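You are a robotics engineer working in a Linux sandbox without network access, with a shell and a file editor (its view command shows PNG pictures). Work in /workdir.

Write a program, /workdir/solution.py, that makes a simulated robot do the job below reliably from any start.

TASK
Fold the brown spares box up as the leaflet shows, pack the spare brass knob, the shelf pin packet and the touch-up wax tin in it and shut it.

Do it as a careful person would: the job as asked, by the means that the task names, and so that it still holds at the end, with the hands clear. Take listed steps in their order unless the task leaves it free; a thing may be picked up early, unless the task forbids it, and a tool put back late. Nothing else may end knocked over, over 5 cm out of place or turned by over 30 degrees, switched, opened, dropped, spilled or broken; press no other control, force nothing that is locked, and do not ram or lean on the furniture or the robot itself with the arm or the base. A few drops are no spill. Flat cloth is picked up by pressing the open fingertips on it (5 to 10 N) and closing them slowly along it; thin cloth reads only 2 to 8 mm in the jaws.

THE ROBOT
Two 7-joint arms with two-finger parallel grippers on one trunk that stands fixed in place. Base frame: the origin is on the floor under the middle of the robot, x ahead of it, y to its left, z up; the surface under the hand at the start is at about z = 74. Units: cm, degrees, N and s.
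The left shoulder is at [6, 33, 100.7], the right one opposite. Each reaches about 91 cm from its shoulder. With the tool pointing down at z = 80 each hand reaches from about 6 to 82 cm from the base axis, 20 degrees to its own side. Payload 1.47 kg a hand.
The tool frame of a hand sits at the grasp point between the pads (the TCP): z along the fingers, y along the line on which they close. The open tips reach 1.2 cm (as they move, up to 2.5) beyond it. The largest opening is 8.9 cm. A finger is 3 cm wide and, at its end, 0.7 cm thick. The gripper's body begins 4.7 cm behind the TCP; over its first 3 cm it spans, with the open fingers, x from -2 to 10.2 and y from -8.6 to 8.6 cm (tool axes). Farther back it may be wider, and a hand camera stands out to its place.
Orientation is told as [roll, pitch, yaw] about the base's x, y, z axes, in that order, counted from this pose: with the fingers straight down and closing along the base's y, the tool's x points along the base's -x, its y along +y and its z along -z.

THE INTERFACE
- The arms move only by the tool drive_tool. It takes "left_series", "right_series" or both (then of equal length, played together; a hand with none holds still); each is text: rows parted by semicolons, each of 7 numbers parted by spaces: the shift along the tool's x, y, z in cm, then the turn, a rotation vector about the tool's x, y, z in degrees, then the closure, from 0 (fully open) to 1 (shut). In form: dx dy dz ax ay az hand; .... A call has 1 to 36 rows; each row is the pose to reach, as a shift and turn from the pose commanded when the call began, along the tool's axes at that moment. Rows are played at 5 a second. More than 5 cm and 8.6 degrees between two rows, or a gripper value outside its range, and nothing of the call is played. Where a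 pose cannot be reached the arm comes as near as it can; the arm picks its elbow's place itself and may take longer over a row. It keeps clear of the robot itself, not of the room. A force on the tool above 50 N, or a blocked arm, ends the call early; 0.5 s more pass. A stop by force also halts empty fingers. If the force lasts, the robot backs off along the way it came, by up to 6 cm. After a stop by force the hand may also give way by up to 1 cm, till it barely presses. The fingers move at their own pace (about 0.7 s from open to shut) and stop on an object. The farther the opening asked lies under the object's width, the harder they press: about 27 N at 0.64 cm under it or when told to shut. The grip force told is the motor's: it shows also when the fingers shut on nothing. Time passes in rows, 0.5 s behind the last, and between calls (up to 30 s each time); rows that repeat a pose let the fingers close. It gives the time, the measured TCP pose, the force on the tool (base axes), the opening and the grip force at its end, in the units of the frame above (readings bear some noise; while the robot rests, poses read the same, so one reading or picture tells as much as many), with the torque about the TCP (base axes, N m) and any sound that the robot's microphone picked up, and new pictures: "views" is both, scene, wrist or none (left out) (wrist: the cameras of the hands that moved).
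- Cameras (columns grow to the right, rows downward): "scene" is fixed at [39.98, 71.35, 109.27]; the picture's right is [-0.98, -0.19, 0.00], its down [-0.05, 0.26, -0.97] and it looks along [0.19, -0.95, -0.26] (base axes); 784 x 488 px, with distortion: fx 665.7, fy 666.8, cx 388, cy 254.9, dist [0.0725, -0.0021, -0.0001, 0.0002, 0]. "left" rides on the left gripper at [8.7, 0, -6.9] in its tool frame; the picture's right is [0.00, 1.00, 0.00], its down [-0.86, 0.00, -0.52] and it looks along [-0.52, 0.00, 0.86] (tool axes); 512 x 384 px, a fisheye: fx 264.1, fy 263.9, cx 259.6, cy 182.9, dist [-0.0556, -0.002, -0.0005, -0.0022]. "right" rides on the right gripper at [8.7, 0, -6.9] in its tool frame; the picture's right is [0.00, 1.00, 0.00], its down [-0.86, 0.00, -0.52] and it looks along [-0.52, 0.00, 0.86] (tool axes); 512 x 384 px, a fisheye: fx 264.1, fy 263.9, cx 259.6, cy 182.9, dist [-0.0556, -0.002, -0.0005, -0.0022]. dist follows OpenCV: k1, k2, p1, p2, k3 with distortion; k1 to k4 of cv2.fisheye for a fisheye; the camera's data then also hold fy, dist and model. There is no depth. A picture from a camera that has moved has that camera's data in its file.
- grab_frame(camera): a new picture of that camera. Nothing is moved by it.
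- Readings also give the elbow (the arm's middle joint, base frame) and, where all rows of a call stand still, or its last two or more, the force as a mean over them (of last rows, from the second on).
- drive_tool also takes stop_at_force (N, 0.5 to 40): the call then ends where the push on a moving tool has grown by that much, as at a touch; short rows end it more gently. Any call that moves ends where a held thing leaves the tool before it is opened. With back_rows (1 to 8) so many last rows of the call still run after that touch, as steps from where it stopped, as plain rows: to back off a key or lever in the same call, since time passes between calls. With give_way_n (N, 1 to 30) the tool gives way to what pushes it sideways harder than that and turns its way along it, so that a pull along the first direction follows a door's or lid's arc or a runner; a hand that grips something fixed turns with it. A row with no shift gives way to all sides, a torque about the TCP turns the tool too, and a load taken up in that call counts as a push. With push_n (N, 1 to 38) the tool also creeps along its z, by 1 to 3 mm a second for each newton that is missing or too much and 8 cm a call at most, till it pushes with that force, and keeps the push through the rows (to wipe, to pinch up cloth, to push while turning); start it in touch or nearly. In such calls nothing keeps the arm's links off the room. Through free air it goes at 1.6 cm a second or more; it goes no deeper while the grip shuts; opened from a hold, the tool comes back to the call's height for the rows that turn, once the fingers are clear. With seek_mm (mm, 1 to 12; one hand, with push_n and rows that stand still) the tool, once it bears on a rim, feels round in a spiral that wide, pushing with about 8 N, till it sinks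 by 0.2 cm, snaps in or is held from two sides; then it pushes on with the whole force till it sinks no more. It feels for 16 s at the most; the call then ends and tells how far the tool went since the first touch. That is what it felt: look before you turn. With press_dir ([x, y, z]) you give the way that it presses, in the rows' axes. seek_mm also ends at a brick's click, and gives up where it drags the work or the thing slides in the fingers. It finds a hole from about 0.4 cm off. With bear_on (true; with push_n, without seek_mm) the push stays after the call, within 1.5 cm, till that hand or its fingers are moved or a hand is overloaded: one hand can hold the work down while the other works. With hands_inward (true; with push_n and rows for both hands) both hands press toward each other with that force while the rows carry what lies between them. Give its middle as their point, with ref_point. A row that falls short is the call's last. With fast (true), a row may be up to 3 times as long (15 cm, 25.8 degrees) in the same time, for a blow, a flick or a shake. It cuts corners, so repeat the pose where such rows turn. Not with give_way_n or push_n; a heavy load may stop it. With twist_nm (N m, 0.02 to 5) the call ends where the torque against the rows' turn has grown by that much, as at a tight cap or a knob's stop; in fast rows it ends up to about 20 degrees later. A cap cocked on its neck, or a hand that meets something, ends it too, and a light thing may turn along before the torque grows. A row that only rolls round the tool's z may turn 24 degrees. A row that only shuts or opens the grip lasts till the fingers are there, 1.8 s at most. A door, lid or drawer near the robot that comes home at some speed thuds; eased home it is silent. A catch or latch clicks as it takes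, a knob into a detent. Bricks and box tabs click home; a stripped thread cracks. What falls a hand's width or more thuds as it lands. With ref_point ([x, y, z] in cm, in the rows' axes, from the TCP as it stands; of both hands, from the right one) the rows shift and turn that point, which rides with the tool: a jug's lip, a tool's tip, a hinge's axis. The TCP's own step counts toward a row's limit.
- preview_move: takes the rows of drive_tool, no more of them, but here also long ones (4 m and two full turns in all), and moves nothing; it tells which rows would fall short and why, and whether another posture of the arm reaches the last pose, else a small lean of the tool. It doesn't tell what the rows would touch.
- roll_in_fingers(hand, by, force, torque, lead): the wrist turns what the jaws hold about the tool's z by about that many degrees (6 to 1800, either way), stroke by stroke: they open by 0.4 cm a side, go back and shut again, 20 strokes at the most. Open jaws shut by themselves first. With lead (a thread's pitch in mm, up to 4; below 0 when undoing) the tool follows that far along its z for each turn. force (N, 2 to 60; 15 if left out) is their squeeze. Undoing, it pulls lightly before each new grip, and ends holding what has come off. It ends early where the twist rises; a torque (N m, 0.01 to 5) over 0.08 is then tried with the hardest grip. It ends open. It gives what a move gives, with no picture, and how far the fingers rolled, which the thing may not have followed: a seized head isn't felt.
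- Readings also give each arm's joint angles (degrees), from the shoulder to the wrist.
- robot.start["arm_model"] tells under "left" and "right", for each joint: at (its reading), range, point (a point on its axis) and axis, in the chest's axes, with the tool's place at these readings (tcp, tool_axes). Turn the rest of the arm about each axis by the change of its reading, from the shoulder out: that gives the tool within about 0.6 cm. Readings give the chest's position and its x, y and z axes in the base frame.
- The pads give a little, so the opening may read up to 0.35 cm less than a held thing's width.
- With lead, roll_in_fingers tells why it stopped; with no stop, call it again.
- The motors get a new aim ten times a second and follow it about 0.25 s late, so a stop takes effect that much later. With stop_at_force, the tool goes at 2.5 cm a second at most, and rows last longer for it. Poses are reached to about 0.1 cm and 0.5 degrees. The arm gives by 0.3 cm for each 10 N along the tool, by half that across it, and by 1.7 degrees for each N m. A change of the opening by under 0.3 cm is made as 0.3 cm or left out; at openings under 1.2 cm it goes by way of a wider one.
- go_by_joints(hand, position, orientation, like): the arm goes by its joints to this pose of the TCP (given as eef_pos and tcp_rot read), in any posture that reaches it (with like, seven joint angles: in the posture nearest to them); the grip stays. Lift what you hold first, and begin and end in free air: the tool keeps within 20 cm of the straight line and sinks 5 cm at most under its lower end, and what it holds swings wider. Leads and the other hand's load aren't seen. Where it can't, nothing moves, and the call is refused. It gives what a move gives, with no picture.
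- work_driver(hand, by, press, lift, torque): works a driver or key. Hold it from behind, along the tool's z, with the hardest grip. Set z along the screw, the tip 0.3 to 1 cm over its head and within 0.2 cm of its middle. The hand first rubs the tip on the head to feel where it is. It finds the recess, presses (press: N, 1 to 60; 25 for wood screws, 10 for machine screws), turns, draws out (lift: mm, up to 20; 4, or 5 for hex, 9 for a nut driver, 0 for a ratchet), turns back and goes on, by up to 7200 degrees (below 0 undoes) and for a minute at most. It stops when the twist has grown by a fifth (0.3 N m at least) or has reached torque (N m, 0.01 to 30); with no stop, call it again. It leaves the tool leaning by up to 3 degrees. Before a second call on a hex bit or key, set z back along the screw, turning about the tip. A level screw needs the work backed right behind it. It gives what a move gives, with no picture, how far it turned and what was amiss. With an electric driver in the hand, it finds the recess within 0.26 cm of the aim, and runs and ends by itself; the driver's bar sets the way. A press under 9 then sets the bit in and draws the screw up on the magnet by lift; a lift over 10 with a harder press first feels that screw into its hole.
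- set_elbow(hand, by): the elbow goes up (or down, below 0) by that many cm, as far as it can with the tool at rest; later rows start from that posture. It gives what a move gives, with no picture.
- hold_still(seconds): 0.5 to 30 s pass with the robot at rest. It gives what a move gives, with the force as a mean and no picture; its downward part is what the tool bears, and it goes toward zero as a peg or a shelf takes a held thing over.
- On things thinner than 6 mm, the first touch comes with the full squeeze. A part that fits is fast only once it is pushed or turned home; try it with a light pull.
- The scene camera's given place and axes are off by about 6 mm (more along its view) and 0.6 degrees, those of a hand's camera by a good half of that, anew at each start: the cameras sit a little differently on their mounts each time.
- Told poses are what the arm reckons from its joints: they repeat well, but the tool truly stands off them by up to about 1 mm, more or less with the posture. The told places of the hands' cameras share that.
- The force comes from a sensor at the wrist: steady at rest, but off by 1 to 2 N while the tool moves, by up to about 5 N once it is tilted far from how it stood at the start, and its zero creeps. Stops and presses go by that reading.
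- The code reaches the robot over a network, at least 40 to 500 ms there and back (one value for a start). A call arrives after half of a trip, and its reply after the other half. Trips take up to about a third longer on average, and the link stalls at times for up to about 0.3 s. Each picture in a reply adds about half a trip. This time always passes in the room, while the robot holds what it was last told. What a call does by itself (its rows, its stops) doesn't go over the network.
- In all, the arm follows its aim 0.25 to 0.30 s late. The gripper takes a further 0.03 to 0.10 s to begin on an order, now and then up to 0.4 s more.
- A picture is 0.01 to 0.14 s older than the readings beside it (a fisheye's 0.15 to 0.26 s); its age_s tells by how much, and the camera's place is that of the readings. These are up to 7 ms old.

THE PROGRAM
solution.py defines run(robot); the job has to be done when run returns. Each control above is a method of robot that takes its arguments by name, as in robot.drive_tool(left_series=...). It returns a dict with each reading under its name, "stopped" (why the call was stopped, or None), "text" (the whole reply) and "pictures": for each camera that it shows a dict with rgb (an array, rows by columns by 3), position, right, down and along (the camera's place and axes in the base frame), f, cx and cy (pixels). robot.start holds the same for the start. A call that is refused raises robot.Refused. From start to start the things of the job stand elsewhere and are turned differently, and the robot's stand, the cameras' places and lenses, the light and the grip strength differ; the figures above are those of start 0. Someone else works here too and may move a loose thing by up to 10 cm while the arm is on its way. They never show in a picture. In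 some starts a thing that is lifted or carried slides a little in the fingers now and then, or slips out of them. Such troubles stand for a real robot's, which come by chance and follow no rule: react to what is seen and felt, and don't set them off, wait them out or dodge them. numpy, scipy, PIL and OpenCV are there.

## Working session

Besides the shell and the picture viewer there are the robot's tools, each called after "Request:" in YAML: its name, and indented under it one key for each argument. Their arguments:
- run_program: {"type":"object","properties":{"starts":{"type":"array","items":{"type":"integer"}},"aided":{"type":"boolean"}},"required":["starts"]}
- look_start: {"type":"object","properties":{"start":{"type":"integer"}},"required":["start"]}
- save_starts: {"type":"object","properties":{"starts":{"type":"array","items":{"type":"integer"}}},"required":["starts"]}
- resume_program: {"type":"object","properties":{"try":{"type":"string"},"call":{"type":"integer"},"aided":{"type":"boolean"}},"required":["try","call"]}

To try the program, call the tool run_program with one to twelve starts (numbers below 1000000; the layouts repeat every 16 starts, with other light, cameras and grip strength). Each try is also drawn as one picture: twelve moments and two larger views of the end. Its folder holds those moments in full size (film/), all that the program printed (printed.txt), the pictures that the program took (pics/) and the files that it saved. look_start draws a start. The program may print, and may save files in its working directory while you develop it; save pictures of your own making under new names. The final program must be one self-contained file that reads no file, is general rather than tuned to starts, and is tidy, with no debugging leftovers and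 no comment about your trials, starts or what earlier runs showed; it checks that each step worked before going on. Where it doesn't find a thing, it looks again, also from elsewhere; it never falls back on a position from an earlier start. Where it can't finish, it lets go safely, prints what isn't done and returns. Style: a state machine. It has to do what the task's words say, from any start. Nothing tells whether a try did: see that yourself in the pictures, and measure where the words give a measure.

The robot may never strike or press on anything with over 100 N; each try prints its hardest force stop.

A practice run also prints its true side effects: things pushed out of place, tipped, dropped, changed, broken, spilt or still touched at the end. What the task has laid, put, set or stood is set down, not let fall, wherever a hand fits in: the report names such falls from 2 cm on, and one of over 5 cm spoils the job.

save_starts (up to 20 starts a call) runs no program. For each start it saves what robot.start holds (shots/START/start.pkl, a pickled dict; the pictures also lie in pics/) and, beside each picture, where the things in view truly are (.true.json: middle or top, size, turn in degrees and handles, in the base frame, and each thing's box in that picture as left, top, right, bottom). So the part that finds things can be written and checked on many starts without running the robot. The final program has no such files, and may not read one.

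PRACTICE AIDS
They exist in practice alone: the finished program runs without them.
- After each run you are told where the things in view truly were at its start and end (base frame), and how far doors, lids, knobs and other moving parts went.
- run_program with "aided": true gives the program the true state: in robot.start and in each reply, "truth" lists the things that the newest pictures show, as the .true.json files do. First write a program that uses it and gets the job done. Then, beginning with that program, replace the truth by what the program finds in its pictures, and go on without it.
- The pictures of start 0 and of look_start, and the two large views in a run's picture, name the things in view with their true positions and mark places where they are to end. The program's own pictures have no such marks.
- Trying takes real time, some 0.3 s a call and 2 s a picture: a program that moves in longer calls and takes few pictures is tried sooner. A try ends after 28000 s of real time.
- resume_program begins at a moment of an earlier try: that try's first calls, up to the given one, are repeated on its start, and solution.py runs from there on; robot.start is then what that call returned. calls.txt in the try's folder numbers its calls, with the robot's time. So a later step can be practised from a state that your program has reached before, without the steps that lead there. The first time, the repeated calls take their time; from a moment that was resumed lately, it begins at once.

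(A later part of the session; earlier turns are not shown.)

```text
truly, at the start (base frame, cm): brown spares box middle [63.5, -9.5, 74.1], turned 149.0 degrees; spare brass knob middle [59.1, 26.1, 75.8], turned -73.0 degrees; brown spares box inside top [63.4, -9.6, 74.3], turned 149.0 degrees; shelf pin packet middle [66.6, 28.4, 75.3], turned -67.0 degrees; touch-up wax tin middle [74.0, 30.7, 75.3], turned -73.0 degrees; brown spares box right back ear middle [49.6, -12.3, 74.1], turned to 0.0 degrees (shut 90.0, open 0.0); brown spares box right side middle [54.4, -4.1, 74.1], turned to -0.0 degrees (shut 90.0, open 0.0); brown spares box right lid wing middle [45.6, -20.9, 74.1], turned to 0.0 degrees (shut 90.0, open 0.0); brown spares box right front ear middle [59.4, 4.3, 74.1], turned to -0.0 degrees (shut 90.0, open 0.0); brown spares box back wall middle [58.6, -17.7, 74.1], turned to -0.0 degrees (shut 90.0, open 0.0); brown spares box lid middle [54.0, -25.5, 74.1], turned to 0.0 degrees (shut 90.0, open 0.0); brown spares box front wall middle [68.4, -1.3, 74.1], turned to -0.0 degrees (shut 90.0, open 0.0); spares dish middle [66.6, 28.4, 74.7], turned -73.0 degrees; brown spares box wall top middle [69.8, 1.1, 74.1], turned to -0.0 degrees (shut 90.0, open 0.0); brown spares box inner wall middle [71.2, 3.4, 74.1], turned to 0.0 degrees (shut 90.0, open 0.0); brown spares box lid flap middle [49.6, -32.9, 74.1], turned to 0.0 degrees (shut 90.0, open 0.0)
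truly, at the end (base frame, cm): brown spares box middle [50.1, -5.7, 74.1], turned -176.0 degrees; spare brass knob middle [59.1, 26.1, 75.8], turned -73.0 degrees; brown spares box inside top [50.1, -5.9, 74.3], turned -176.0 degrees; shelf pin packet middle [66.6, 28.4, 75.3], turned -67.0 degrees; brown spares box wall top middle [49.6, 1.2, 78.9], turned to 97.0 degrees (shut 90.0, open 0.0); brown spares box inner wall middle [49.7, -0.2, 76.8], turned to 57.1 degrees (shut 90.0, open 0.0); brown spares box front wall middle [49.6, 1.5, 76.6], turned to 88.7 degrees (shut 90.0, open 0.0); brown spares box back wall middle [50.7, -15.2, 74.1], turned to -0.0 degrees (shut 90.0, open 0.0); brown spares box left back ear middle [56.0, -11.3, 76.5], turned to 107.0 degrees (shut 90.0, open 0.0); brown spares box left front ear middle [54.7, 1.5, 76.5], turned to 89.6 degrees (shut 90.0, open 0.0); brown spares box right back ear middle [45.0, -12.2, 76.5], turned to 103.3 degrees (shut 90.0, open 0.0); brown spares box left side middle [58.1, -5.1, 76.6], turned to 91.5 degrees (shut 90.0, open 0.0); brown spares box right side middle [41.9, -6.2, 76.6], turned to 90.0 degrees (shut 90.0, open 0.0); brown spares box lid middle [51.3, -24.3, 74.1], turned to 0.0 degrees (shut 90.0, open 0.0); brown spares box left lid wing middle [60.8, -23.9, 74.2], turned to 0.0 degrees (shut 90.0, open 0.0); brown spares box right lid wing middle [41.8, -25.2, 74.2], turned to 0.0 degrees (shut 90.0, open 0.0)
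truly, parts that move: brown spares box right back ear turns from 90 (shut) to 0 (open) degrees: 0 at the start, -11.8 to 154 on the way, 103.3 at the end; brown spares box right side turns from 90 (shut) to 0 (open) degrees: -0 at the start, -0 to 141.9 on the way, 90 at the end; brown spares box right lid wing turns from 90 (shut) to 0 (open) degrees: 0 at the start, 0 to 0 on the way, 0 at the end; brown spares box right front ear turns from 90 (shut) to 0 (open) degrees: -0 at the start, -11.5 to 146.2 on the way, 89.5 at the end; brown spares box back wall turns from 90 (shut) to 0 (open) degrees: -0 at the start, -0.4 to 1.1 on the way, -0 at the end; brown spares box lid turns from 90 (shut) to 0 (open) degrees: 0 at the start, -0.2 to 0.5 on the way, 0 at the end; brown spares box front wall turns from 90 (shut) to 0 (open) degrees: -0 at the start, -0 to 93 on the way, 88.7 at the end; brown spares box wall top turns from 90 (shut) to 0 (open) degrees: -0 at the start, -0 to 97.1 on the way, 97 at the end
Traceback (most recent call last):
  File "solution.py", line 1752, in run
    try: job.run()
         ~~~~~~~^^
  File "solution.py", line 767, in run
    state = getattr(self, state)()
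  File "solution.py", line 1262, in roll_front
    self.work('left', [by_pad(beta, 3.85, lean) for beta, lean in ((120, 6), (135, 0), (148, -6), (158, -12))],
    ~~~~~~~~~^^^^^^^^^^^^^^^^^^^^^^^^^^^^^^^^^^^^^^^^^^^^^^^^^^^^^^^^^^^^^^^^^^^^^^^^^^^^^^^^^^^^^^^^^^^^^^^^^^
  File "solution.py", line 1802, in work
    return _work(self,hand,way,**k)
  File "solution.py", line 806, in work
    self.arms.work({hand: way}, **options)
    ~~~~~~~~~~~~~~^^^^^^^^^^^^^^^^^^^^^^^^
  File "solution.py", line 209, in work
    stopped = self.drive(ways, **options)
  File "solution.py", line 1779, in drive
    if not F['mute']: return _drive(self,ways,**k)
                             ~~~~~~^^^^^^^^^^^^^^^
  File "solution.py", line 201, in drive
    return self.drive(rest, step, turn_step, **options)
           ~~~~~~~~~~^^^^^^^^^^^^^^^^^^^^^^^^^^^^^^^^^^
TypeError: drive() takes 2 positional arguments but 4 were given

start 51: the program crashed; ended at 374 s after 200 calls; force stops 0; side effects: spares box front is still touched; spares box inner is still touched; spares box back is still touched; spares box right back ear is still touched; spares box left back ear is still touched; picture: runs/051_start51/film.png
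truly, at the start (base frame, cm): brown spares box middle [57.3, -7.0, 74.1], turned -178.0 degrees; spare brass knob middle [56.7, 33.4, 75.8], turned -147.0 degrees; brown spares box inside top [57.3, -7.2, 74.3], turned -178.0 degrees; shelf pin packet middle [61.0, 26.9, 75.3], turned -141.0 degrees; touch-up wax tin middle [65.2, 20.3, 75.3], turned -147.0 degrees; spares dish middle [61.0, 26.9, 74.7], turned -147.0 degrees; brown spares box inner wall middle [56.7, 8.0, 74.1], turned to 0.0 degrees (shut 90.0, open 0.0); brown spares box right back ear middle [47.1, -16.9, 74.1], turned to 0.0 degrees (shut 90.0, open 0.0); brown spares box right side middle [46.7, -7.4, 74.1], turned to -0.0 degrees (shut 90.0, open 0.0); brown spares box wall top middle [56.8, 5.3, 74.1], turned to -0.0 degrees (shut 90.0, open 0.0); brown spares box right front ear middle [46.4, 2.4, 74.1], turned to -0.0 degrees (shut 90.0, open 0.0); brown spares box back wall middle [57.7, -16.6, 74.1], turned to -0.0 degrees (shut 90.0, open 0.0); brown spares box right lid wing middle [48.5, -26.3, 74.1], turned to 0.0 degrees (shut 90.0, open 0.0); brown spares box front wall middle [56.9, 2.6, 74.1], turned to -0.0 degrees (shut 90.0, open 0.0); brown spares box lid middle [58.0, -25.6, 74.1], turned to 0.0 degrees (shut 90.0, open 0.0); brown spares box left front ear middle [67.5, 3.1, 74.1], turned to -0.0 degrees (shut 90.0, open 0.0)
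truly, at the end (base frame, cm): brown spares box middle [51.5, -5.6, 74.2], turned -177.0 degrees; spare brass knob middle [56.7, 33.4, 75.8], turned -147.0 degrees; brown spares box inside top [51.5, -5.7, 74.4], turned -177.0 degrees; shelf pin packet middle [61.0, 26.9, 75.3], turned -141.0 degrees; touch-up wax tin middle [65.2, 20.3, 75.3], turned -147.0 degrees; brown spares box wall top middle [51.1, 1.1, 79.2], turned to 76.6 degrees (shut 90.0, open 0.0); brown spares box inner wall middle [51.1, 0.9, 76.9], turned to 103.7 degrees (shut 90.0, open 0.0); brown spares box front wall middle [51.1, 1.5, 76.7], turned to 90.5 degrees (shut 90.0, open 0.0); brown spares box back wall middle [52.0, -15.1, 74.1], turned to 0.6 degrees (shut 90.0, open 0.0); brown spares box right back ear middle [46.2, -12.1, 76.6], turned to 104.3 degrees (shut 90.0, open 0.0); brown spares box left front ear middle [56.4, 1.5, 76.8], turned to 90.0 degrees (shut 90.0, open 0.0); brown spares box left back ear middle [57.4, -11.7, 76.6], turned to 99.1 degrees (shut 90.0, open 0.0); brown spares box right side middle [43.3, -6.0, 76.6], turned to 88.7 degrees (shut 90.0, open 0.0); brown spares box lid middle [52.5, -24.2, 74.1], turned to 0.0 degrees (shut 90.0, open 0.0); brown spares box left side middle [59.7, -5.2, 76.6], turned to 88.7 degrees (shut 90.0, open 0.0); brown spares box right lid wing middle [43.0, -25.0, 74.2], turned to 0.0 degrees (shut 90.0, open 0.0)
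truly, parts that move: brown spares box inner wall turns from 90 (shut) to 0 (open) degrees: 0 at the start, 0 to 103.7 on the way, 103.7 at the end; brown spares box right back ear turns from 90 (shut) to 0 (open) degrees: 0 at the start, -12.3 to 153.4 on the way, 104.3 at the end; brown spares box right side turns from 90 (shut) to 0 (open) degrees: -0 at the start, -0.7 to 142.2 on the way, 88.7 at the end; brown spares box wall top turns from 90 (shut) to 0 (open) degrees: -0 at the start, -0 to 97.7 on the way, 76.6 at the end; brown spares box right front ear turns from 90 (shut) to 0 (open) degrees: -0 at the start, -12 to 145.6 on the way, 90 at the end; brown spares box back wall turns from 90 (shut) to 0 (open) degrees: -0 at the start, -0.4 to 1.3 on the way, 0.6 at the end; brown spares box right lid wing turns from 90 (shut) to 0 (open) degrees: 0 at the start, 0 to 0 on the way, 0 at the end; brown spares box front wall turns from 90 (shut) to 0 (open) degrees: -0 at the start, -0.1 to 93.3 on the way, 90.5 at the end
FAILED raise_front the front wall stands at -0 degrees call 142
Traceback (most recent call last):
  File "solution.py", line 1752, in run
    try: job.run()
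         ~~~~~~~^^
  File "solution.py", line 767, in run
    state = getattr(self, state)()
  File "solution.py", line 1265, in roll_front
    self.work('left', [by_pad(*station)] * 2, step=0.3, turn_step=3)
    ~~~~~~~~~^^^^^^^^^^^^^^^^^^^^^^^^^^^^^^^^^^^^^^^^^^^^^^^^^^^^^^^
  File "solution.py", line 1802, in work
    return _work(self,hand,way,**k)
  File "solution.py", line 806, in work
    self.arms.work({hand: way}, **options)
    ~~~~~~~~~~~~~~^^^^^^^^^^^^^^^^^^^^^^^^
  File "solution.py", line 209, in work
    stopped = self.drive(ways, **options)
  File "solution.py", line 1779, in drive
    if not F['mute']: return _drive(self,ways,**k)
                             ~~~~~~^^^^^^^^^^^^^^^
  File "solution.py", line 201, in drive
    return self.drive(rest, step, turn_step, **options)
           ~~~~~~~~~~^^^^^^^^^^^^^^^^^^^^^^^^^^^^^^^^^^
TypeError: drive() takes 2 positional arguments but 4 were given

start 52: the program crashed; ended at 470 s after 220 calls; force stops 0; side effects: spares box right back ear is still touched; picture: runs/051_start52/film.png
truly, at the start (base frame, cm): brown spares box middle [59.5, -12.4, 74.1], turned -144.0 degrees; spare brass knob middle [64.6, 25.1, 75.8], turned 132.0 degrees; brown spares box inside top [59.6, -12.5, 74.3], turned -144.0 degrees; shelf pin packet middle [58.8, 19.9, 75.3], turned 138.0 degrees; touch-up wax tin middle [53.0, 14.7, 75.3], turned 132.0 degrees; brown spares box right front ear middle [45.3, -10.6, 74.1], turned to -0.0 degrees (shut 90.0, open 0.0); brown spares box right side middle [50.9, -18.5, 74.1], turned to -0.0 degrees (shut 90.0, open 0.0); brown spares box front wall middle [53.9, -4.6, 74.1], turned to -0.0 degrees (shut 90.0, open 0.0); brown spares box wall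 top middle [52.3, -2.4, 74.1], turned to -0.0 degrees (shut 90.0, open 0.0); brown spares box inner wall middle [50.7, -0.2, 74.1], turned to 0.0 degrees (shut 90.0, open 0.0); brown spares box right back ear middle [56.5, -26.2, 74.1], turned to 0.0 degrees (shut 90.0, open 0.0); brown spares box left front ear middle [62.4, 1.7, 74.1], turned to -0.0 degrees (shut 90.0, open 0.0); brown spares box back wall middle [65.1, -20.1, 74.1], turned to -0.0 degrees (shut 90.0, open 0.0); brown spares box left side middle [68.1, -6.2, 74.1], turned to -0.0 degrees (shut 90.0, open 0.0); spares dish middle [58.8, 19.9, 74.7], turned 132.0 degrees; brown spares box right lid wing middle [62.8, -33.3, 74.1], turned to 0.0 degrees (shut 90.0, open 0.0)
truly, at the end (base frame, cm): brown spares box middle [50.6, -12.9, 74.2], turned 180.0 degrees; spare brass knob middle [64.6, 25.1, 75.8], turned 132.0 degrees; brown spares box inside top [50.6, -13.1, 74.3], turned 180.0 degrees; shelf pin packet middle [58.8, 19.9, 75.3], turned 138.0 degrees; touch-up wax tin middle [53.0, 14.7, 75.3], turned 132.0 degrees; brown spares box back wall middle [50.5, -22.5, 74.2], turned to 0.0 degrees (shut 90.0, open 0.0); brown spares box right back ear middle [45.1, -19.4, 76.5], turned to 95.8 degrees (shut 90.0, open 0.0); brown spares box left back ear middle [55.9, -19.7, 76.5], turned to 91.3 degrees (shut 90.0, open 0.0); brown spares box wall top middle [50.6, -6.1, 79.0], turned to 85.1 degrees (shut 90.0, open 0.0); brown spares box right side middle [42.5, -12.9, 76.6], turned to 91.6 degrees (shut 90.0, open 0.0); brown spares box lid middle [50.4, -31.5, 74.2], turned to -0.0 degrees (shut 90.0, open 0.0); brown spares box inner wall middle [50.6, -6.4, 76.6], turned to 94.0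 degrees (shut 90.0, open 0.0); brown spares box front wall middle [50.6, -5.7, 76.6], turned to 89.4 degrees (shut 90.0, open 0.0); brown spares box right lid wing middle [40.9, -31.8, 74.2], turned to 0.0 degrees (shut 90.0, open 0.0); brown spares box left front ear middle [55.8, -6.1, 76.5], turned to 89.6 degrees (shut 90.0, open 0.0); brown spares box left side middle [58.7, -13.0, 76.6], turned to 91.6 degrees (shut 90.0, open 0.0)
truly, parts that move: brown spares box right front ear turns from 90 (shut) to 0 (open) degrees: -0 at the start, -10 to 145.7 on the way, 89.6 at the end; brown spares box right side turns from 90 (shut) to 0 (open) degrees: -0 at the start, -0 to 141.2 on the way, 91.6 at the end; brown spares box front wall turns from 90 (shut) to 0 (open) degrees: -0 at the start, -0 to 93.4 on the way, 89.4 at the end; brown spares box wall top turns from 90 (shut) to 0 (open) degrees: -0 at the start, -0 to 97.9 on the way, 85.1 at the end; brown spares box inner wall turns from 90 (shut) to 0 (open) degrees: 0 at the start, 0 to 105.6 on the way, 94 at the end; brown spares box right back ear turns from 90 (shut) to 0 (open) degrees: 0 at the start, -10.3 to 150.3 on the way, 95.8 at the end; brown spares box left front ear turns from 90 (shut) to 0 (open) degrees: -0 at the start, -8.9 to 145.5 on the way, 89.6 at the end; brown spares box back wall turns from 90 (shut) to 0 (open) degrees: -0 at the start, -0.7 to 1.1 on the way, 0 at the end
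FAILED roll_front injected call 176
Traceback (most recent call last):
  File "solution.py", line 1752, in run
    try: job.run()
         ~~~~~~~^^
  File "solution.py", line 767, in run
    state = getattr(self, state)()
  File "solution.py", line 1306, in lock_front
    self.let_go()
    ~~~~~~~~~~~^^
  File "solution.py", line 853, in let_go
    self.work(hand, self.arms.shifted(hand, 2 * Z), step=0.7)
    ~~~~~~~~~^^^^^^^^^^^^^^^^^^^^^^^^^^^^^^^^^^^^^^^^^^^^^^^^
  File "solution.py", line 1802, in work
    return _work(self,hand,way,**k)
  File "solution.py", line 806, in work
    self.arms.work({hand: way}, **options)
    ~~~~~~~~~~~~~~^^^^^^^^^^^^^^^^^^^^^^^^
  File "solution.py", line 209, in work
    stopped = self.drive(ways, **options)
  File "solution.py", line 1779, in drive
    if not F['mute']: return _drive(self,ways,**k)
                             ~~~~~~^^^^^^^^^^^^^^^
  File "solution.py", line 201, in drive
    return self.drive(rest, step, turn_step, **options)
           ~~~~~~~~~~^^^^^^^^^^^^^^^^^^^^^^^^^^^^^^^^^^
TypeError: drive() takes 2 positional arguments but 4 were given

start 53: the program crashed; ended at 429 s after 196 calls; force stops 0; side effects: spares box right back ear is still touched; spares box left back ear is still touched; picture: runs/051_start53/film.png
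truly, at the start (base frame, cm): brown spares box middle [53.1, 1.3, 74.1], turned -151.0 degrees; spare brass knob middle [58.5, 37.2, 75.8], turned -162.0 degrees; brown spares box inside top [53.2, 1.2, 74.3], turned -151.0 degrees; shelf pin packet middle [60.9, 29.7, 75.3], turned -156.0 degrees; touch-up wax tin middle [63.3, 22.3, 75.3], turned -162.0 degrees; brown spares box right side middle [43.9, -3.8, 74.1], turned to -0.0 degrees (shut 90.0, open 0.0); brown spares box right front ear middle [39.2, 4.8, 74.1], turned to -0.0 degrees (shut 90.0, open 0.0); brown spares box right back ear middle [48.5, -12.1, 74.1], turned to 0.0 degrees (shut 90.0, open 0.0); brown spares box front wall middle [48.5, 9.7, 74.1], turned to -0.0 degrees (shut 90.0, open 0.0); brown spares box wall top middle [47.2, 12.1, 74.1], turned to -0.0 degrees (shut 90.0, open 0.0); brown spares box back wall middle [57.8, -7.1, 74.1], turned to -0.0 degrees (shut 90.0, open 0.0); brown spares box inner wall middle [45.9, 14.5, 74.1], turned to 0.0 degrees (shut 90.0, open 0.0); brown spares box right lid wing middle [53.9, -19.9, 74.1], turned to 0.0 degrees (shut 90.0, open 0.0); brown spares box left side middle [62.4, 6.4, 74.1], turned to -0.0 degrees (shut 90.0, open 0.0); brown spares box lid middle [62.1, -15.0, 74.1], turned to 0.0 degrees (shut 90.0, open 0.0); brown spares box left front ear middle [57.7, 14.9, 74.1], turned to -0.0 degrees (shut 90.0, open 0.0)
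truly, at the end (base frame, cm): brown spares box middle [50.0, -5.4, 74.1], turned -176.0 degrees; spare brass knob middle [58.5, 37.2, 75.8], turned -162.0 degrees; brown spares box inside top [50.0, -5.5, 74.3], turned -176.0 degrees; shelf pin packet middle [60.9, 29.7, 75.3], turned -156.0 degrees; touch-up wax tin middle [63.3, 22.3, 75.3], turned -162.0 degrees; brown spares box back wall middle [50.6, -14.9, 74.2], turned to 0.0 degrees (shut 90.0, open 0.0); brown spares box left back ear middle [55.8, -11.6, 76.5], turned to 94.5 degrees (shut 90.0, open 0.0); brown spares box right back ear middle [45.0, -12.1, 76.5], turned to 99.6 degrees (shut 90.0, open 0.0); brown spares box left side middle [58.0, -4.8, 76.6], turned to 92.0 degrees (shut 90.0, open 0.0); brown spares box right side middle [41.9, -5.9, 76.6], turned to 92.0 degrees (shut 90.0, open 0.0); brown spares box lid middle [51.3, -23.9, 74.2], turned to -0.0 degrees (shut 90.0, open 0.0); brown spares box inner wall middle [49.3, 4.3, 80.9], turned to 1.1 degrees (shut 90.0, open 0.0); brown spares box left front ear middle [54.6, 1.9, 76.5], turned to 88.6 degrees (shut 90.0, open 0.0); brown spares box left lid wing middle [60.8, -23.6, 74.2], turned to 0.0 degrees (shut 90.0, open 0.0); brown spares box wall top middle [49.2, 4.7, 78.3], turned to 45.2 degrees (shut 90.0, open 0.0); brown spares box right front ear middle [44.3, 1.1, 76.5], turned to 88.6 degrees (shut 90.0, open 0.0)
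truly, parts that move: brown spares box right side turns from 90 (shut) to 0 (open) degrees: -0 at the start, -0 to 142 on the way, 92 at the end; brown spares box right front ear turns from 90 (shut) to 0 (open) degrees: -0 at the start, -11.6 to 146.9 on the way, 88.6 at the end; brown spares box right back ear turns from 90 (shut) to 0 (open) degrees: 0 at the start, -11.8 to 153.4 on the way, 99.6 at the end; brown spares box front wall turns from 90 (shut) to 0 (open) degrees: -0 at the start, -0.1 to 93.1 on the way, 52.3 at the end; brown spares box wall top turns from 90 (shut) to 0 (open) degrees: -0 at the start, -0 to 85.1 on the way, 45.2 at the end; brown spares box back wall turns from 90 (shut) to 0 (open) degrees: -0 at the start, -0.7 to 1.9 on the way, 0 at the end; brown spares box inner wall turns from 90 (shut) to 0 (open) degrees: 0 at the start, 0 to 13.3 on the way, 1.1 at the end; brown spares box right lid wing turns from 90 (shut) to 0 (open) degrees: 0 at the start, 0 to 0 on the way, 0 at the end
FAILED roll_front the box slid from under the right fingers call 176
Traceback (most recent call last):
  File "solution.py", line 1752, in run
    try: job.run()
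         ~~~~~~~^^
  File "solution.py", line 767, in run
    state = getattr(self, state)()
  File "solution.py", line 1241, in roll_front
    self.move('left', by_back(-17.5, 9, 32, 0))
    ~~~~~~~~~^^^^^^^^^^^^^^^^^^^^^^^^^^^^^^^^^^
  File "solution.py", line 803, in move
    self.arms.travel({hand: way}, **options)
    ~~~~~~~~~~~~~~~~^^^^^^^^^^^^^^^^^^^^^^^^
  File "solution.py", line 215, in travel
    self.work(ways, **options)
    ~~~~~~~~~^^^^^^^^^^^^^^^^^
  File "solution.py", line 209, in work
    stopped = self.drive(ways, **options)
  File "solution.py", line 1779, in drive
    if not F['mute']: return _drive(self,ways,**k)
                             ~~~~~~^^^^^^^^^^^^^^^
  File "solution.py", line 201, in drive
    return self.drive(rest, step, turn_step, **options)
           ~~~~~~~~~~^^^^^^^^^^^^^^^^^^^^^^^^^^^^^^^^^^
TypeError: drive() takes 2 positional arguments but 4 were given

start 54: the program crashed; ended at 563 s after 265 calls; force stops 0; side effects: spares box right back ear is still touched; picture: runs/051_start54/film.png
truly, at the start (base frame, cm): brown spares box middle [65.0, -4.3, 74.1], turned -178.0 degrees; spare brass knob middle [58.0, 19.7, 75.8], turned -7.0 degrees; brown spares box inside top [65.0, -4.5, 74.3], turned -178.0 degrees; shelf pin packet middle [58.9, 27.4, 75.3], turned -1.0 degrees; touch-up wax tin middle [59.9, 35.2, 75.3], turned -7.0 degrees; spares dish middle [58.9, 27.4, 74.7], turned -7.0 degrees; brown spares box right front ear middle [54.1, 5.2, 74.1], turned to -0.0 degrees (shut 90.0, open 0.0); brown spares box inner wall middle [64.5, 10.7, 74.1], turned to 0.0 degrees (shut 90.0, open 0.0); brown spares box right side middle [54.4, -4.6, 74.1], turned to -0.0 degrees (shut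 90.0, open 0.0); brown spares box right back ear middle [54.7, -14.1, 74.1], turned to 0.0 degrees (shut 90.0, open 0.0); brown spares box wall top middle [64.6, 8.0, 74.1], turned to -0.0 degrees (shut 90.0, open 0.0); brown spares box front wall middle [64.7, 5.3, 74.1], turned to -0.0 degrees (shut 90.0, open 0.0); brown spares box right lid wing middle [56.0, -23.5, 74.1], turned to 0.0 degrees (shut 90.0, open 0.0); brown spares box back wall middle [65.2, -13.9, 74.1], turned to -0.0 degrees (shut 90.0, open 0.0)
truly, at the end (base frame, cm): brown spares box middle [55.4, -16.3, 74.1], turned 178.0 degrees; spare brass knob middle [58.0, 19.7, 75.8], turned -7.0 degrees; brown spares box inside top [55.4, -16.4, 74.3], turned 178.0 degrees; shelf pin packet middle [58.9, 27.4, 75.3], turned -1.0 degrees; touch-up wax tin middle [59.9, 35.2, 75.3], turned -7.0 degrees; brown spares box back wall middle [55.2, -25.8, 74.1], turned to 0.0 degrees (shut 90.0, open 0.0); brown spares box right back ear middle [49.8, -22.6, 76.5], turned to 98.1 degrees (shut 90.0, open 0.0); brown spares box left back ear middle [60.7, -23.2, 76.6], turned to 90.3 degrees (shut 90.0, open 0.0); brown spares box wall top middle [55.6, -9.4, 79.0], turned to 81.5 degrees (shut 90.0, open 0.0); brown spares box right side middle [47.3, -16.1, 76.6], turned to 90.8 degrees (shut 90.0, open 0.0); brown spares box lid middle [54.9, -34.9, 74.1], turned to -0.0 degrees (shut 90.0, open 0.0); brown spares box inner wall middle [55.6, -9.8, 76.7], turned to 97.5 degrees (shut 90.0, open 0.0); brown spares box front wall middle [55.6, -9.1, 76.6], turned to 89.5 degrees (shut 90.0, open 0.0); brown spares box left front ear middle [60.9, -9.6, 76.6], turned to 89.6 degrees (shut 90.0, open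 0.0); brown spares box right lid wing middle [45.4, -34.9, 74.2], turned to 0.0 degrees (shut 90.0, open 0.0); brown spares box left side middle [63.6, -16.5, 76.6], turned to 88.8 degrees (shut 90.0, open 0.0)
truly, parts that move: brown spares box right front ear turns from 90 (shut) to 0 (open) degrees: -0 at the start, -12.9 to 148.1 on the way, 89.6 at the end; brown spares box inner wall turns from 90 (shut) to 0 (open) degrees: 0 at the start, -13 to 106.1 on the way, 97.5 at the end; brown spares box right side turns from 90 (shut) to 0 (open) degrees: -0 at the start, -0.5 to 142.6 on the way, 90.8 at the end; brown spares box right back ear turns from 90 (shut) to 0 (open) degrees: 0 at the start, -13.2 to 152.4 on the way, 98.1 at the end; brown spares box wall top turns from 90 (shut) to 0 (open) degrees: -0 at the start, -0 to 98 on the way, 81.5 at the end; brown spares box front wall turns from 90 (shut) to 0 (open) degrees: -0 at the start, -0 to 92.9 on the way, 89.5 at the end; brown spares box right lid wing turns from 90 (shut) to 0 (open) degrees: 0 at the start, 0 to 0 on the way, 0 at the end; brown spares box back wall turns from 90 (shut) to 0 (open) degrees: -0 at the start, -0.5 to 2.1 on the way, 0 at the end
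FAILED roll_front the box slid from under the right fingers call 177
FAILED lock_front the front wall stands at 59 degrees call 219
Traceback (most recent call last):
  File "solution.py", line 1752, in run
    try: job.run()
         ~~~~~~~^^
  File "solution.py", line 767, in run
    state = getattr(self, state)()
  File "solution.py", line 1306, in lock_front
    self.let_go()
    ~~~~~~~~~~~^^
  File "solution.py", line 853, in let_go
    self.work(hand, self.arms.shifted(hand, 2 * Z), step=0.7)
    ~~~~~~~~~^^^^^^^^^^^^^^^^^^^^^^^^^^^^^^^^^^^^^^^^^^^^^^^^
  File "solution.py", line 1802, in work
    return _work(self,hand,way,**k)
  File "solution.py", line 806, in work
    self.arms.work({hand: way}, **options)
    ~~~~~~~~~~~~~~^^^^^^^^^^^^^^^^^^^^^^^^
  File "solution.py", line 209, in work
    stopped = self.drive(ways, **options)
  File "solution.py", line 1779, in drive
    if not F['mute']: return _drive(self,ways,**k)
                             ~~~~~~^^^^^^^^^^^^^^^
  File "solution.py", line 201, in drive
    return self.drive(rest, step, turn_step, **options)
           ~~~~~~~~~~^^^^^^^^^^^^^^^^^^^^^^^^^^^^^^^^^^
TypeError: drive() takes 2 positional arguments but 4 were given

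start 59: the program crashed; ended at 333 s after 179 calls; force stops 0; side effects: spares box front is still touched; spares box inner is still touched; spares box back is still touched; spares box right back ear is still touched; spares box left back ear is still touched; picture: runs/051_start59/film.png
truly, at the start (base frame, cm): brown spares box middle [52.0, -18.9, 74.1], turned -154.0 degrees; spare brass knob middle [62.2, 8.7, 75.8], turned 1.0 degrees; brown spares box inside top [52.1, -19.1, 74.3], turned -154.0 degrees; shelf pin packet middle [62.0, 16.5, 75.3], turned 7.0 degrees; touch-up wax tin middle [61.9, 24.3, 75.3], turned 1.0 degrees; brown spares box right side middle [42.5, -23.6, 74.1], turned to 0.0 degrees (shut 90.0, open 0.0); brown spares box right front ear middle [38.2, -14.8, 74.1], turned to -0.0 degrees (shut 90.0, open 0.0); brown spares box front wall middle [47.8, -10.3, 74.1], turned to -0.0 degrees (shut 90.0, open 0.0); brown spares box right back ear middle [46.7, -32.1, 74.1], turned to 0.0 degrees (shut 90.0, open 0.0); brown spares box wall top middle [46.6, -7.9, 74.1], turned to -0.0 degrees (shut 90.0, open 0.0); brown spares box inner wall middle [45.4, -5.5, 74.1], turned to 0.0 degrees (shut 90.0, open 0.0); spares dish middle [62.0, 16.5, 74.7], turned 1.0 degrees; brown spares box back wall middle [56.2, -27.5, 74.1], turned to -0.0 degrees (shut 90.0, open 0.0); brown spares box left side middle [61.5, -14.3, 74.1], turned to -0.0 degrees (shut 90.0, open 0.0); brown spares box left front ear middle [57.2, -5.5, 74.1], turned to -0.0 degrees (shut 90.0, open 0.0); brown spares box right lid wing middle [51.8, -40.1, 74.1], turned to 0.0 degrees (shut 90.0, open 0.0)
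truly, at the end (base frame, cm): brown spares box middle [50.4, -15.3, 74.2], turned -178.0 degrees; spare brass knob middle [62.2, 8.7, 75.8], turned 1.0 degrees; brown spares box inside top [50.4, -15.5, 74.3], turned -178.0 degrees; shelf pin packet middle [62.0, 16.5, 75.3], turned 7.0 degrees; brown spares box wall top middle [50.2, -8.5, 79.1], turned to 79.3 degrees (shut 90.0, open 0.0); brown spares box inner wall middle [50.2, -8.8, 76.8], turned to 101.1 degrees (shut 90.0, open 0.0); brown spares box front wall middle [50.2, -8.1, 76.6], turned to 89.8 degrees (shut 90.0, open 0.0); brown spares box back wall middle [50.6, -24.9, 74.1], turned to 0.3 degrees (shut 90.0, open 0.0); brown spares box right front ear middle [44.9, -8.6, 76.7], turned to 89.9 degrees (shut 90.0, open 0.0); brown spares box right back ear middle [44.9, -21.4, 76.6], turned to 108.6 degrees (shut 90.0, open 0.0); brown spares box left front ear middle [55.4, -8.3, 76.7], turned to 89.6 degrees (shut 90.0, open 0.0); brown spares box left back ear middle [56.1, -21.6, 76.6], turned to 98.2 degrees (shut 90.0, open 0.0); brown spares box right side middle [42.2, -15.5, 76.6], turned to 88.7 degrees (shut 90.0, open 0.0); brown spares box left side middle [58.6, -15.1, 76.6], turned to 88.7 degrees (shut 90.0, open 0.0); brown spares box lid middle [50.9, -33.9, 74.1], turned to 0.0 degrees (shut 90.0, open 0.0); brown spares box right lid wing middle [41.4, -34.5, 74.2], turned to 0.0 degrees (shut 90.0, open 0.0)
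truly, parts that move: brown spares box right side turns from 90 (shut) to 0 (open) degrees: 0 at the start, 0 to 142.8 on the way, 88.7 at the end; brown spares box right front ear turns from 90 (shut) to 0 (open) degrees: -0 at the start, -13.3 to 145.4 on the way, 89.9 at the end; brown spares box front wall turns from 90 (shut) to 0 (open) degrees: -0 at the start, -0 to 92.8 on the way, 89.8 at the end; brown spares box right back ear turns from 90 (shut) to 0 (open) degrees: 0 at the start, -13.5 to 154.4 on the way, 108.6 at the end; brown spares box wall top turns from 90 (shut) to 0 (open) degrees: -0 at the start, -0 to 98.4 on the way, 79.3 at the end; brown spares box inner wall turns from 90 (shut) to 0 (open) degrees: 0 at the start, 0 to 101.1 on the way, 101.1 at the end; brown spares box back wall turns from 90 (shut) to 0 (open) degrees: -0 at the start, -0.4 to 2.1 on the way, 0.3 at the end; brown spares box left side turns from 90 (shut) to 0 (open) degrees: -0 at the start, -0 to 141.8 on the way, 88.7 at the end
Traceback (most recent call last):
  File "solution.py", line 1752, in run
    try: job.run()
         ~~~~~~~^^
  File "solution.py", line 767, in run
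    state = getattr(self, state)()
  File "solution.py", line 1265, in roll_front
    self.work('left', [by_pad(*station)] * 2, step=0.3, turn_step=3)
    ~~~~~~~~~^^^^^^^^^^^^^^^^^^^^^^^^^^^^^^^^^^^^^^^^^^^^^^^^^^^^^^^
  File "solution.py", line 1802, in work
    return _work(self,hand,way,**k)
  File "solution.py", line 806, in work
    self.arms.work({hand: way}, **options)
    ~~~~~~~~~~~~~~^^^^^^^^^^^^^^^^^^^^^^^^
  File "solution.py", line 209, in work
    stopped = self.drive(ways, **options)
  File "solution.py", line 1779, in drive
    if not F['mute']: return _drive(self,ways,**k)
                             ~~~~~~^^^^^^^^^^^^^^^
  File "solution.py", line 201, in drive
    return self.drive(rest, step, turn_step, **options)
           ~~~~~~~~~~^^^^^^^^^^^^^^^^^^^^^^^^^^^^^^^^^^
TypeError: drive() takes 2 positional arguments but 4 were given

start 60: the program crashed; ended at 367 s after 179 calls; force stops 0; side effects: spares box front is still touched; spares box inner is still touched; spares box back is still touched; spares box right back ear is still touched; spares box left back ear is still touched; picture: runs/051_start60/film.png
truly, at the start (base frame, cm): brown spares box middle [49.3, -12.8, 74.1], turned 156.0 degrees; spare brass knob middle [46.4, 11.5, 75.8], turned -58.0 degrees; brown spares box inside top [49.3, -13.0, 74.3], turned 156.0 degrees; shelf pin packet middle [53.1, 15.6, 75.3], turned -52.0 degrees; touch-up wax tin middle [59.7, 19.7, 75.3], turned -58.0 degrees; brown spares box back wall middle [45.5, -21.6, 74.1], turned to -0.0 degrees (shut 90.0, open 0.0); brown spares box right back ear middle [35.9, -17.3, 74.1], turned to 0.0 degrees (shut 90.0, open 0.0); brown spares box right side middle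 [39.7, -8.5, 74.1], turned to -0.0 degrees (shut 90.0, open 0.0); spares dish middle [53.1, 15.6, 74.7], turned -58.0 degrees; brown spares box lid middle [41.8, -29.9, 74.1], turned to 0.0 degrees (shut 90.0, open 0.0); brown spares box front wall middle [53.2, -4.1, 74.1], turned to -0.0 degrees (shut 90.0, open 0.0); brown spares box right lid wing middle [33.0, -26.3, 74.1], turned to 0.0 degrees (shut 90.0, open 0.0); brown spares box left back ear middle [55.1, -25.8, 74.1], turned to 0.0 degrees (shut 90.0, open 0.0); brown spares box left side middle [59.0, -17.1, 74.1], turned to -0.0 degrees (shut 90.0, open 0.0); brown spares box right front ear middle [43.6, 0.4, 74.1], turned to -0.0 degrees (shut 90.0, open 0.0); brown spares box wall top middle [54.3, -1.6, 74.1], turned to -0.0 degrees (shut 90.0, open 0.0)
truly, at the end (base frame, cm): brown spares box middle [50.4, -17.2, 74.2], turned 180.0 degrees; spare brass knob middle [46.4, 11.5, 75.8], turned -58.0 degrees; brown spares box inside top [50.4, -17.3, 74.4], turned 180.0 degrees; shelf pin packet middle [53.1, 15.6, 75.3], turned -52.0 degrees; touch-up wax tin middle [59.7, 19.7, 75.3], turned -58.0 degrees; brown spares box wall top middle [50.4, -10.4, 79.2], turned to 77.4 degrees (shut 90.0, open 0.0); brown spares box inner wall middle [50.4, -10.7, 76.9], turned to 102.9 degrees (shut 90.0, open 0.0); brown spares box front wall middle [50.4, -10.0, 76.7], turned to 89.7 degrees (shut 90.0, open 0.0); brown spares box back wall middle [50.3, -26.8, 74.1], turned to 0.6 degrees (shut 90.0, open 0.0); brown spares box right front ear middle [45.1, -10.3, 76.8], turned to 89.6 degrees (shut 90.0, open 0.0); brown spares box left front ear middle [55.6, -10.4, 76.6], turned to 89.6 degrees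 (shut 90.0, open 0.0); brown spares box right back ear middle [44.7, -23.2, 76.6], turned to 107.0 degrees (shut 90.0, open 0.0); brown spares box left back ear middle [55.8, -23.6, 76.5], turned to 99.4 degrees (shut 90.0, open 0.0); brown spares box right side middle [42.2, -17.2, 76.6], turned to 88.7 degrees (shut 90.0, open 0.0); brown spares box left side middle [58.5, -17.2, 76.6], turned to 91.1 degrees (shut 90.0, open 0.0); brown spares box lid middle [50.3, -35.8, 74.1], turned to -0.0 degrees (shut 90.0, open 0.0)
truly, parts that move: brown spares box back wall turns from 90 (shut) to 0 (open) degrees: -0 at the start, -0.7 to 1.1 on the way, 0.6 at the end; brown spares box right back ear turns from 90 (shut) to 0 (open) degrees: 0 at the start, -11.6 to 151.8 on the way, 107 at the end; brown spares box right side turns from 90 (shut) to 0 (open) degrees: -0 at the start, -0 to 141.8 on the way, 88.7 at the end; brown spares box lid turns from 90 (shut) to 0 (open) degrees: 0 at the start, -0.2 to 0.6 on the way, -0 at the end; brown spares box front wall turns from 90 (shut) to 0 (open) degrees: -0 at the start, -0.1 to 92.6 on the way, 89.7 at the end; brown spares box right lid wing turns from 90 (shut) to 0 (open) degrees: 0 at the start, 0 to 0 on the way, 0 at the end; brown spares box left back ear turns from 90 (shut) to 0 (open) degrees: 0 at the start, -10.8 to 155.6 on the way, 99.4 at the end; brown spares box left side turns from 90 (shut) to 0 (open) degrees: -0 at the start, -0 to 141.6 on the way, 91.1 at the end
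Traceback (most recent call last):
  File "solution.py", line 1752, in run
    try: job.run()
         ~~~~~~~^^
  File "solution.py", line 767, in run
    state = getattr(self, state)()
  File "solution.py", line 1265, in roll_front
    self.work('left', [by_pad(*station)] * 2, step=0.3, turn_step=3)
    ~~~~~~~~~^^^^^^^^^^^^^^^^^^^^^^^^^^^^^^^^^^^^^^^^^^^^^^^^^^^^^^^
  File "solution.py", line 1802, in work
    return _work(self,hand,way,**k)
  File "solution.py", line 806, in work
    self.arms.work({hand: way}, **options)
    ~~~~~~~~~~~~~~^^^^^^^^^^^^^^^^^^^^^^^^
  File "solution.py", line 209, in work
    stopped = self.drive(ways, **options)
  File "solution.py", line 1779, in drive
    if not F['mute']: return _drive(self,ways,**k)
                             ~~~~~~^^^^^^^^^^^^^^^
  File "solution.py", line 201, in drive
    return self.drive(rest, step, turn_step, **options)
           ~~~~~~~~~~^^^^^^^^^^^^^^^^^^^^^^^^^^^^^^^^^^
TypeError: drive() takes 2 positional arguments but 4 were given

start 62: the program crashed; ended at 379 s after 199 calls; force stops 0; side effects: spares box right back ear is still touched; spares box left back ear is still touched; picture: runs/051_start62/film.png
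truly, at the start (base frame, cm): brown spares box middle [62.2, -2.1, 74.1], turned 132.0 degrees; spare brass knob middle [55.7, 39.3, 75.8], turned -165.0 degrees; brown spares box inside top [62.1, -2.2, 74.3], turned 132.0 degrees; shelf pin packet middle [57.7, 31.8, 75.3], turned -159.0 degrees; touch-up wax tin middle [59.8, 24.3, 75.3], turned -165.0 degrees; brown spares box right back ear middle [48.1, -0.7, 74.1], turned to 0.0 degrees (shut 90.0, open 0.0); brown spares box right lid wing middle [41.8, -7.8, 74.1], turned to 0.0 degrees (shut 90.0, open 0.0); brown spares box back wall middle [55.1, -8.5, 74.1], turned to -0.0 degrees (shut 90.0, open 0.0); brown spares box lid middle [48.5, -14.6, 74.1], turned to -0.0 degrees (shut 90.0, open 0.0); brown spares box right side middle [55.1, 5.7, 74.1], turned to 0.0 degrees (shut 90.0, open 0.0); brown spares box lid flap middle [42.1, -20.4, 74.1], turned to 0.0 degrees (shut 90.0, open 0.0); spares dish middle [57.7, 31.8, 74.7], turned -165.0 degrees; brown spares box left lid wing middle [54.7, -21.9, 74.1], turned to 0.0 degrees (shut 90.0, open 0.0); brown spares box left back ear middle [62.3, -16.3, 74.1], turned to 0.0 degrees (shut 90.0, open 0.0); brown spares box right front ear middle [62.3, 12.3, 74.1], turned to -0.0 degrees (shut 90.0, open 0.0); brown spares box left side middle [69.3, -9.9, 74.1], turned to -0.0 degrees (shut 90.0, open 0.0)
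truly, at the end (base frame, cm): brown spares box middle [52.3, -4.9, 74.2], turned -177.0 degrees; brown spares box inside top [52.3, -5.1, 74.3], turned -177.0 degrees; shelf pin packet middle [57.7, 31.8, 75.3], turned -159.0 degrees; touch-up wax tin middle [59.8, 24.3, 75.3], turned -165.0 degrees; brown spares box back wall middle [52.8, -14.5, 74.2], turned to -0.0 degrees (shut 90.0, open 0.0); brown spares box right back ear middle [47.1, -11.5, 76.6], turned to 101.0 degrees (shut 90.0, open 0.0); brown spares box left back ear middle [58.1, -11.0, 76.5], turned to 99.4 degrees (shut 90.0, open 0.0); brown spares box wall top middle [52.0, 2.0, 79.0], turned to 87.3 degrees (shut 90.0, open 0.0); brown spares box inner wall middle [52.0, 1.6, 76.6], turned to 91.8 degrees (shut 90.0, open 0.0); brown spares box front wall middle [52.0, 2.3, 76.6], turned to 89.4 degrees (shut 90.0, open 0.0); brown spares box lid middle [53.3, -23.5, 74.2], turned to -0.0 degrees (shut 90.0, open 0.0); brown spares box right front ear middle [46.7, 1.7, 76.6], turned to 89.6 degrees (shut 90.0, open 0.0); brown spares box right side middle [44.2, -5.3, 76.6], turned to 89.1 degrees (shut 90.0, open 0.0); brown spares box left side middle [60.4, -4.5, 76.6], turned to 91.5 degrees (shut 90.0, open 0.0); brown spares box right lid wing middle [43.8, -24.3, 74.2], turned to 0.0 degrees (shut 90.0, open 0.0); brown spares box left lid wing middle [62.8, -23.3, 74.2], turned to 0.0 degrees (shut 90.0, open 0.0)
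truly, parts that move: brown spares box right back ear turns from 90 (shut) to 0 (open) degrees: 0 at the start, -11.8 to 153.2 on the way, 101 at the end; brown spares box right lid wing turns from 90 (shut) to 0 (open) degrees: 0 at the start, 0 to 0 on the way, 0 at the end; brown spares box back wall turns from 90 (shut) to 0 (open) degrees: -0 at the start, -0.4 to 1.6 on the way, -0 at the end; brown spares box lid turns from 90 (shut) to 0 (open) degrees: -0 at the start, -0.8 to 0.4 on the way, -0 at the end; brown spares box right side turns from 90 (shut) to 0 (open) degrees: 0 at the start, -0.7 to 141.9 on the way, 89.1 at the end; brown spares box lid flap turns from 90 (shut) to 0 (open) degrees: 0 at the start, 0 to 0.1 on the way, 0.1 at the end; brown spares box left lid wing turns from 90 (shut) to 0 (open) degrees: 0 at the start, 0 to 0 on the way, 0 at the end; brown spares box left back ear turns from 90 (shut) to 0 (open) degrees: 0 at the start, -11.2 to 151.9 on the way, 99.4 at the end
Traceback (most recent call last):
  File "solution.py", line 1752, in run
    try: job.run()
         ~~~~~~~^^
  File "solution.py", line 767, in run
    state = getattr(self, state)()
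  File "solution.py", line 1306, in lock_front
    self.let_go()
    ~~~~~~~~~~~^^
  File "solution.py", line 853, in let_go
    self.work(hand, self.arms.shifted(hand, 2 * Z), step=0.7)
    ~~~~~~~~~^^^^^^^^^^^^^^^^^^^^^^^^^^^^^^^^^^^^^^^^^^^^^^^^
  File "solution.py", line 1802, in work
    return _work(self,hand,way,**k)
  File "solution.py", line 806, in work
    self.arms.work({hand: way}, **options)
    ~~~~~~~~~~~~~~^^^^^^^^^^^^^^^^^^^^^^^^
  File "solution.py", line 209, in work
    stopped = self.drive(ways, **options)
  File "solution.py", line 1779, in drive
    if not F['mute']: return _drive(self,ways,**k)
                             ~~~~~~^^^^^^^^^^^^^^^
  File "solution.py", line 201, in drive
    return self.drive(rest, step, turn_step, **options)
           ~~~~~~~~~~^^^^^^^^^^^^^^^^^^^^^^^^^^^^^^^^^^
TypeError: drive() takes 2 positional arguments but 4 were given
```

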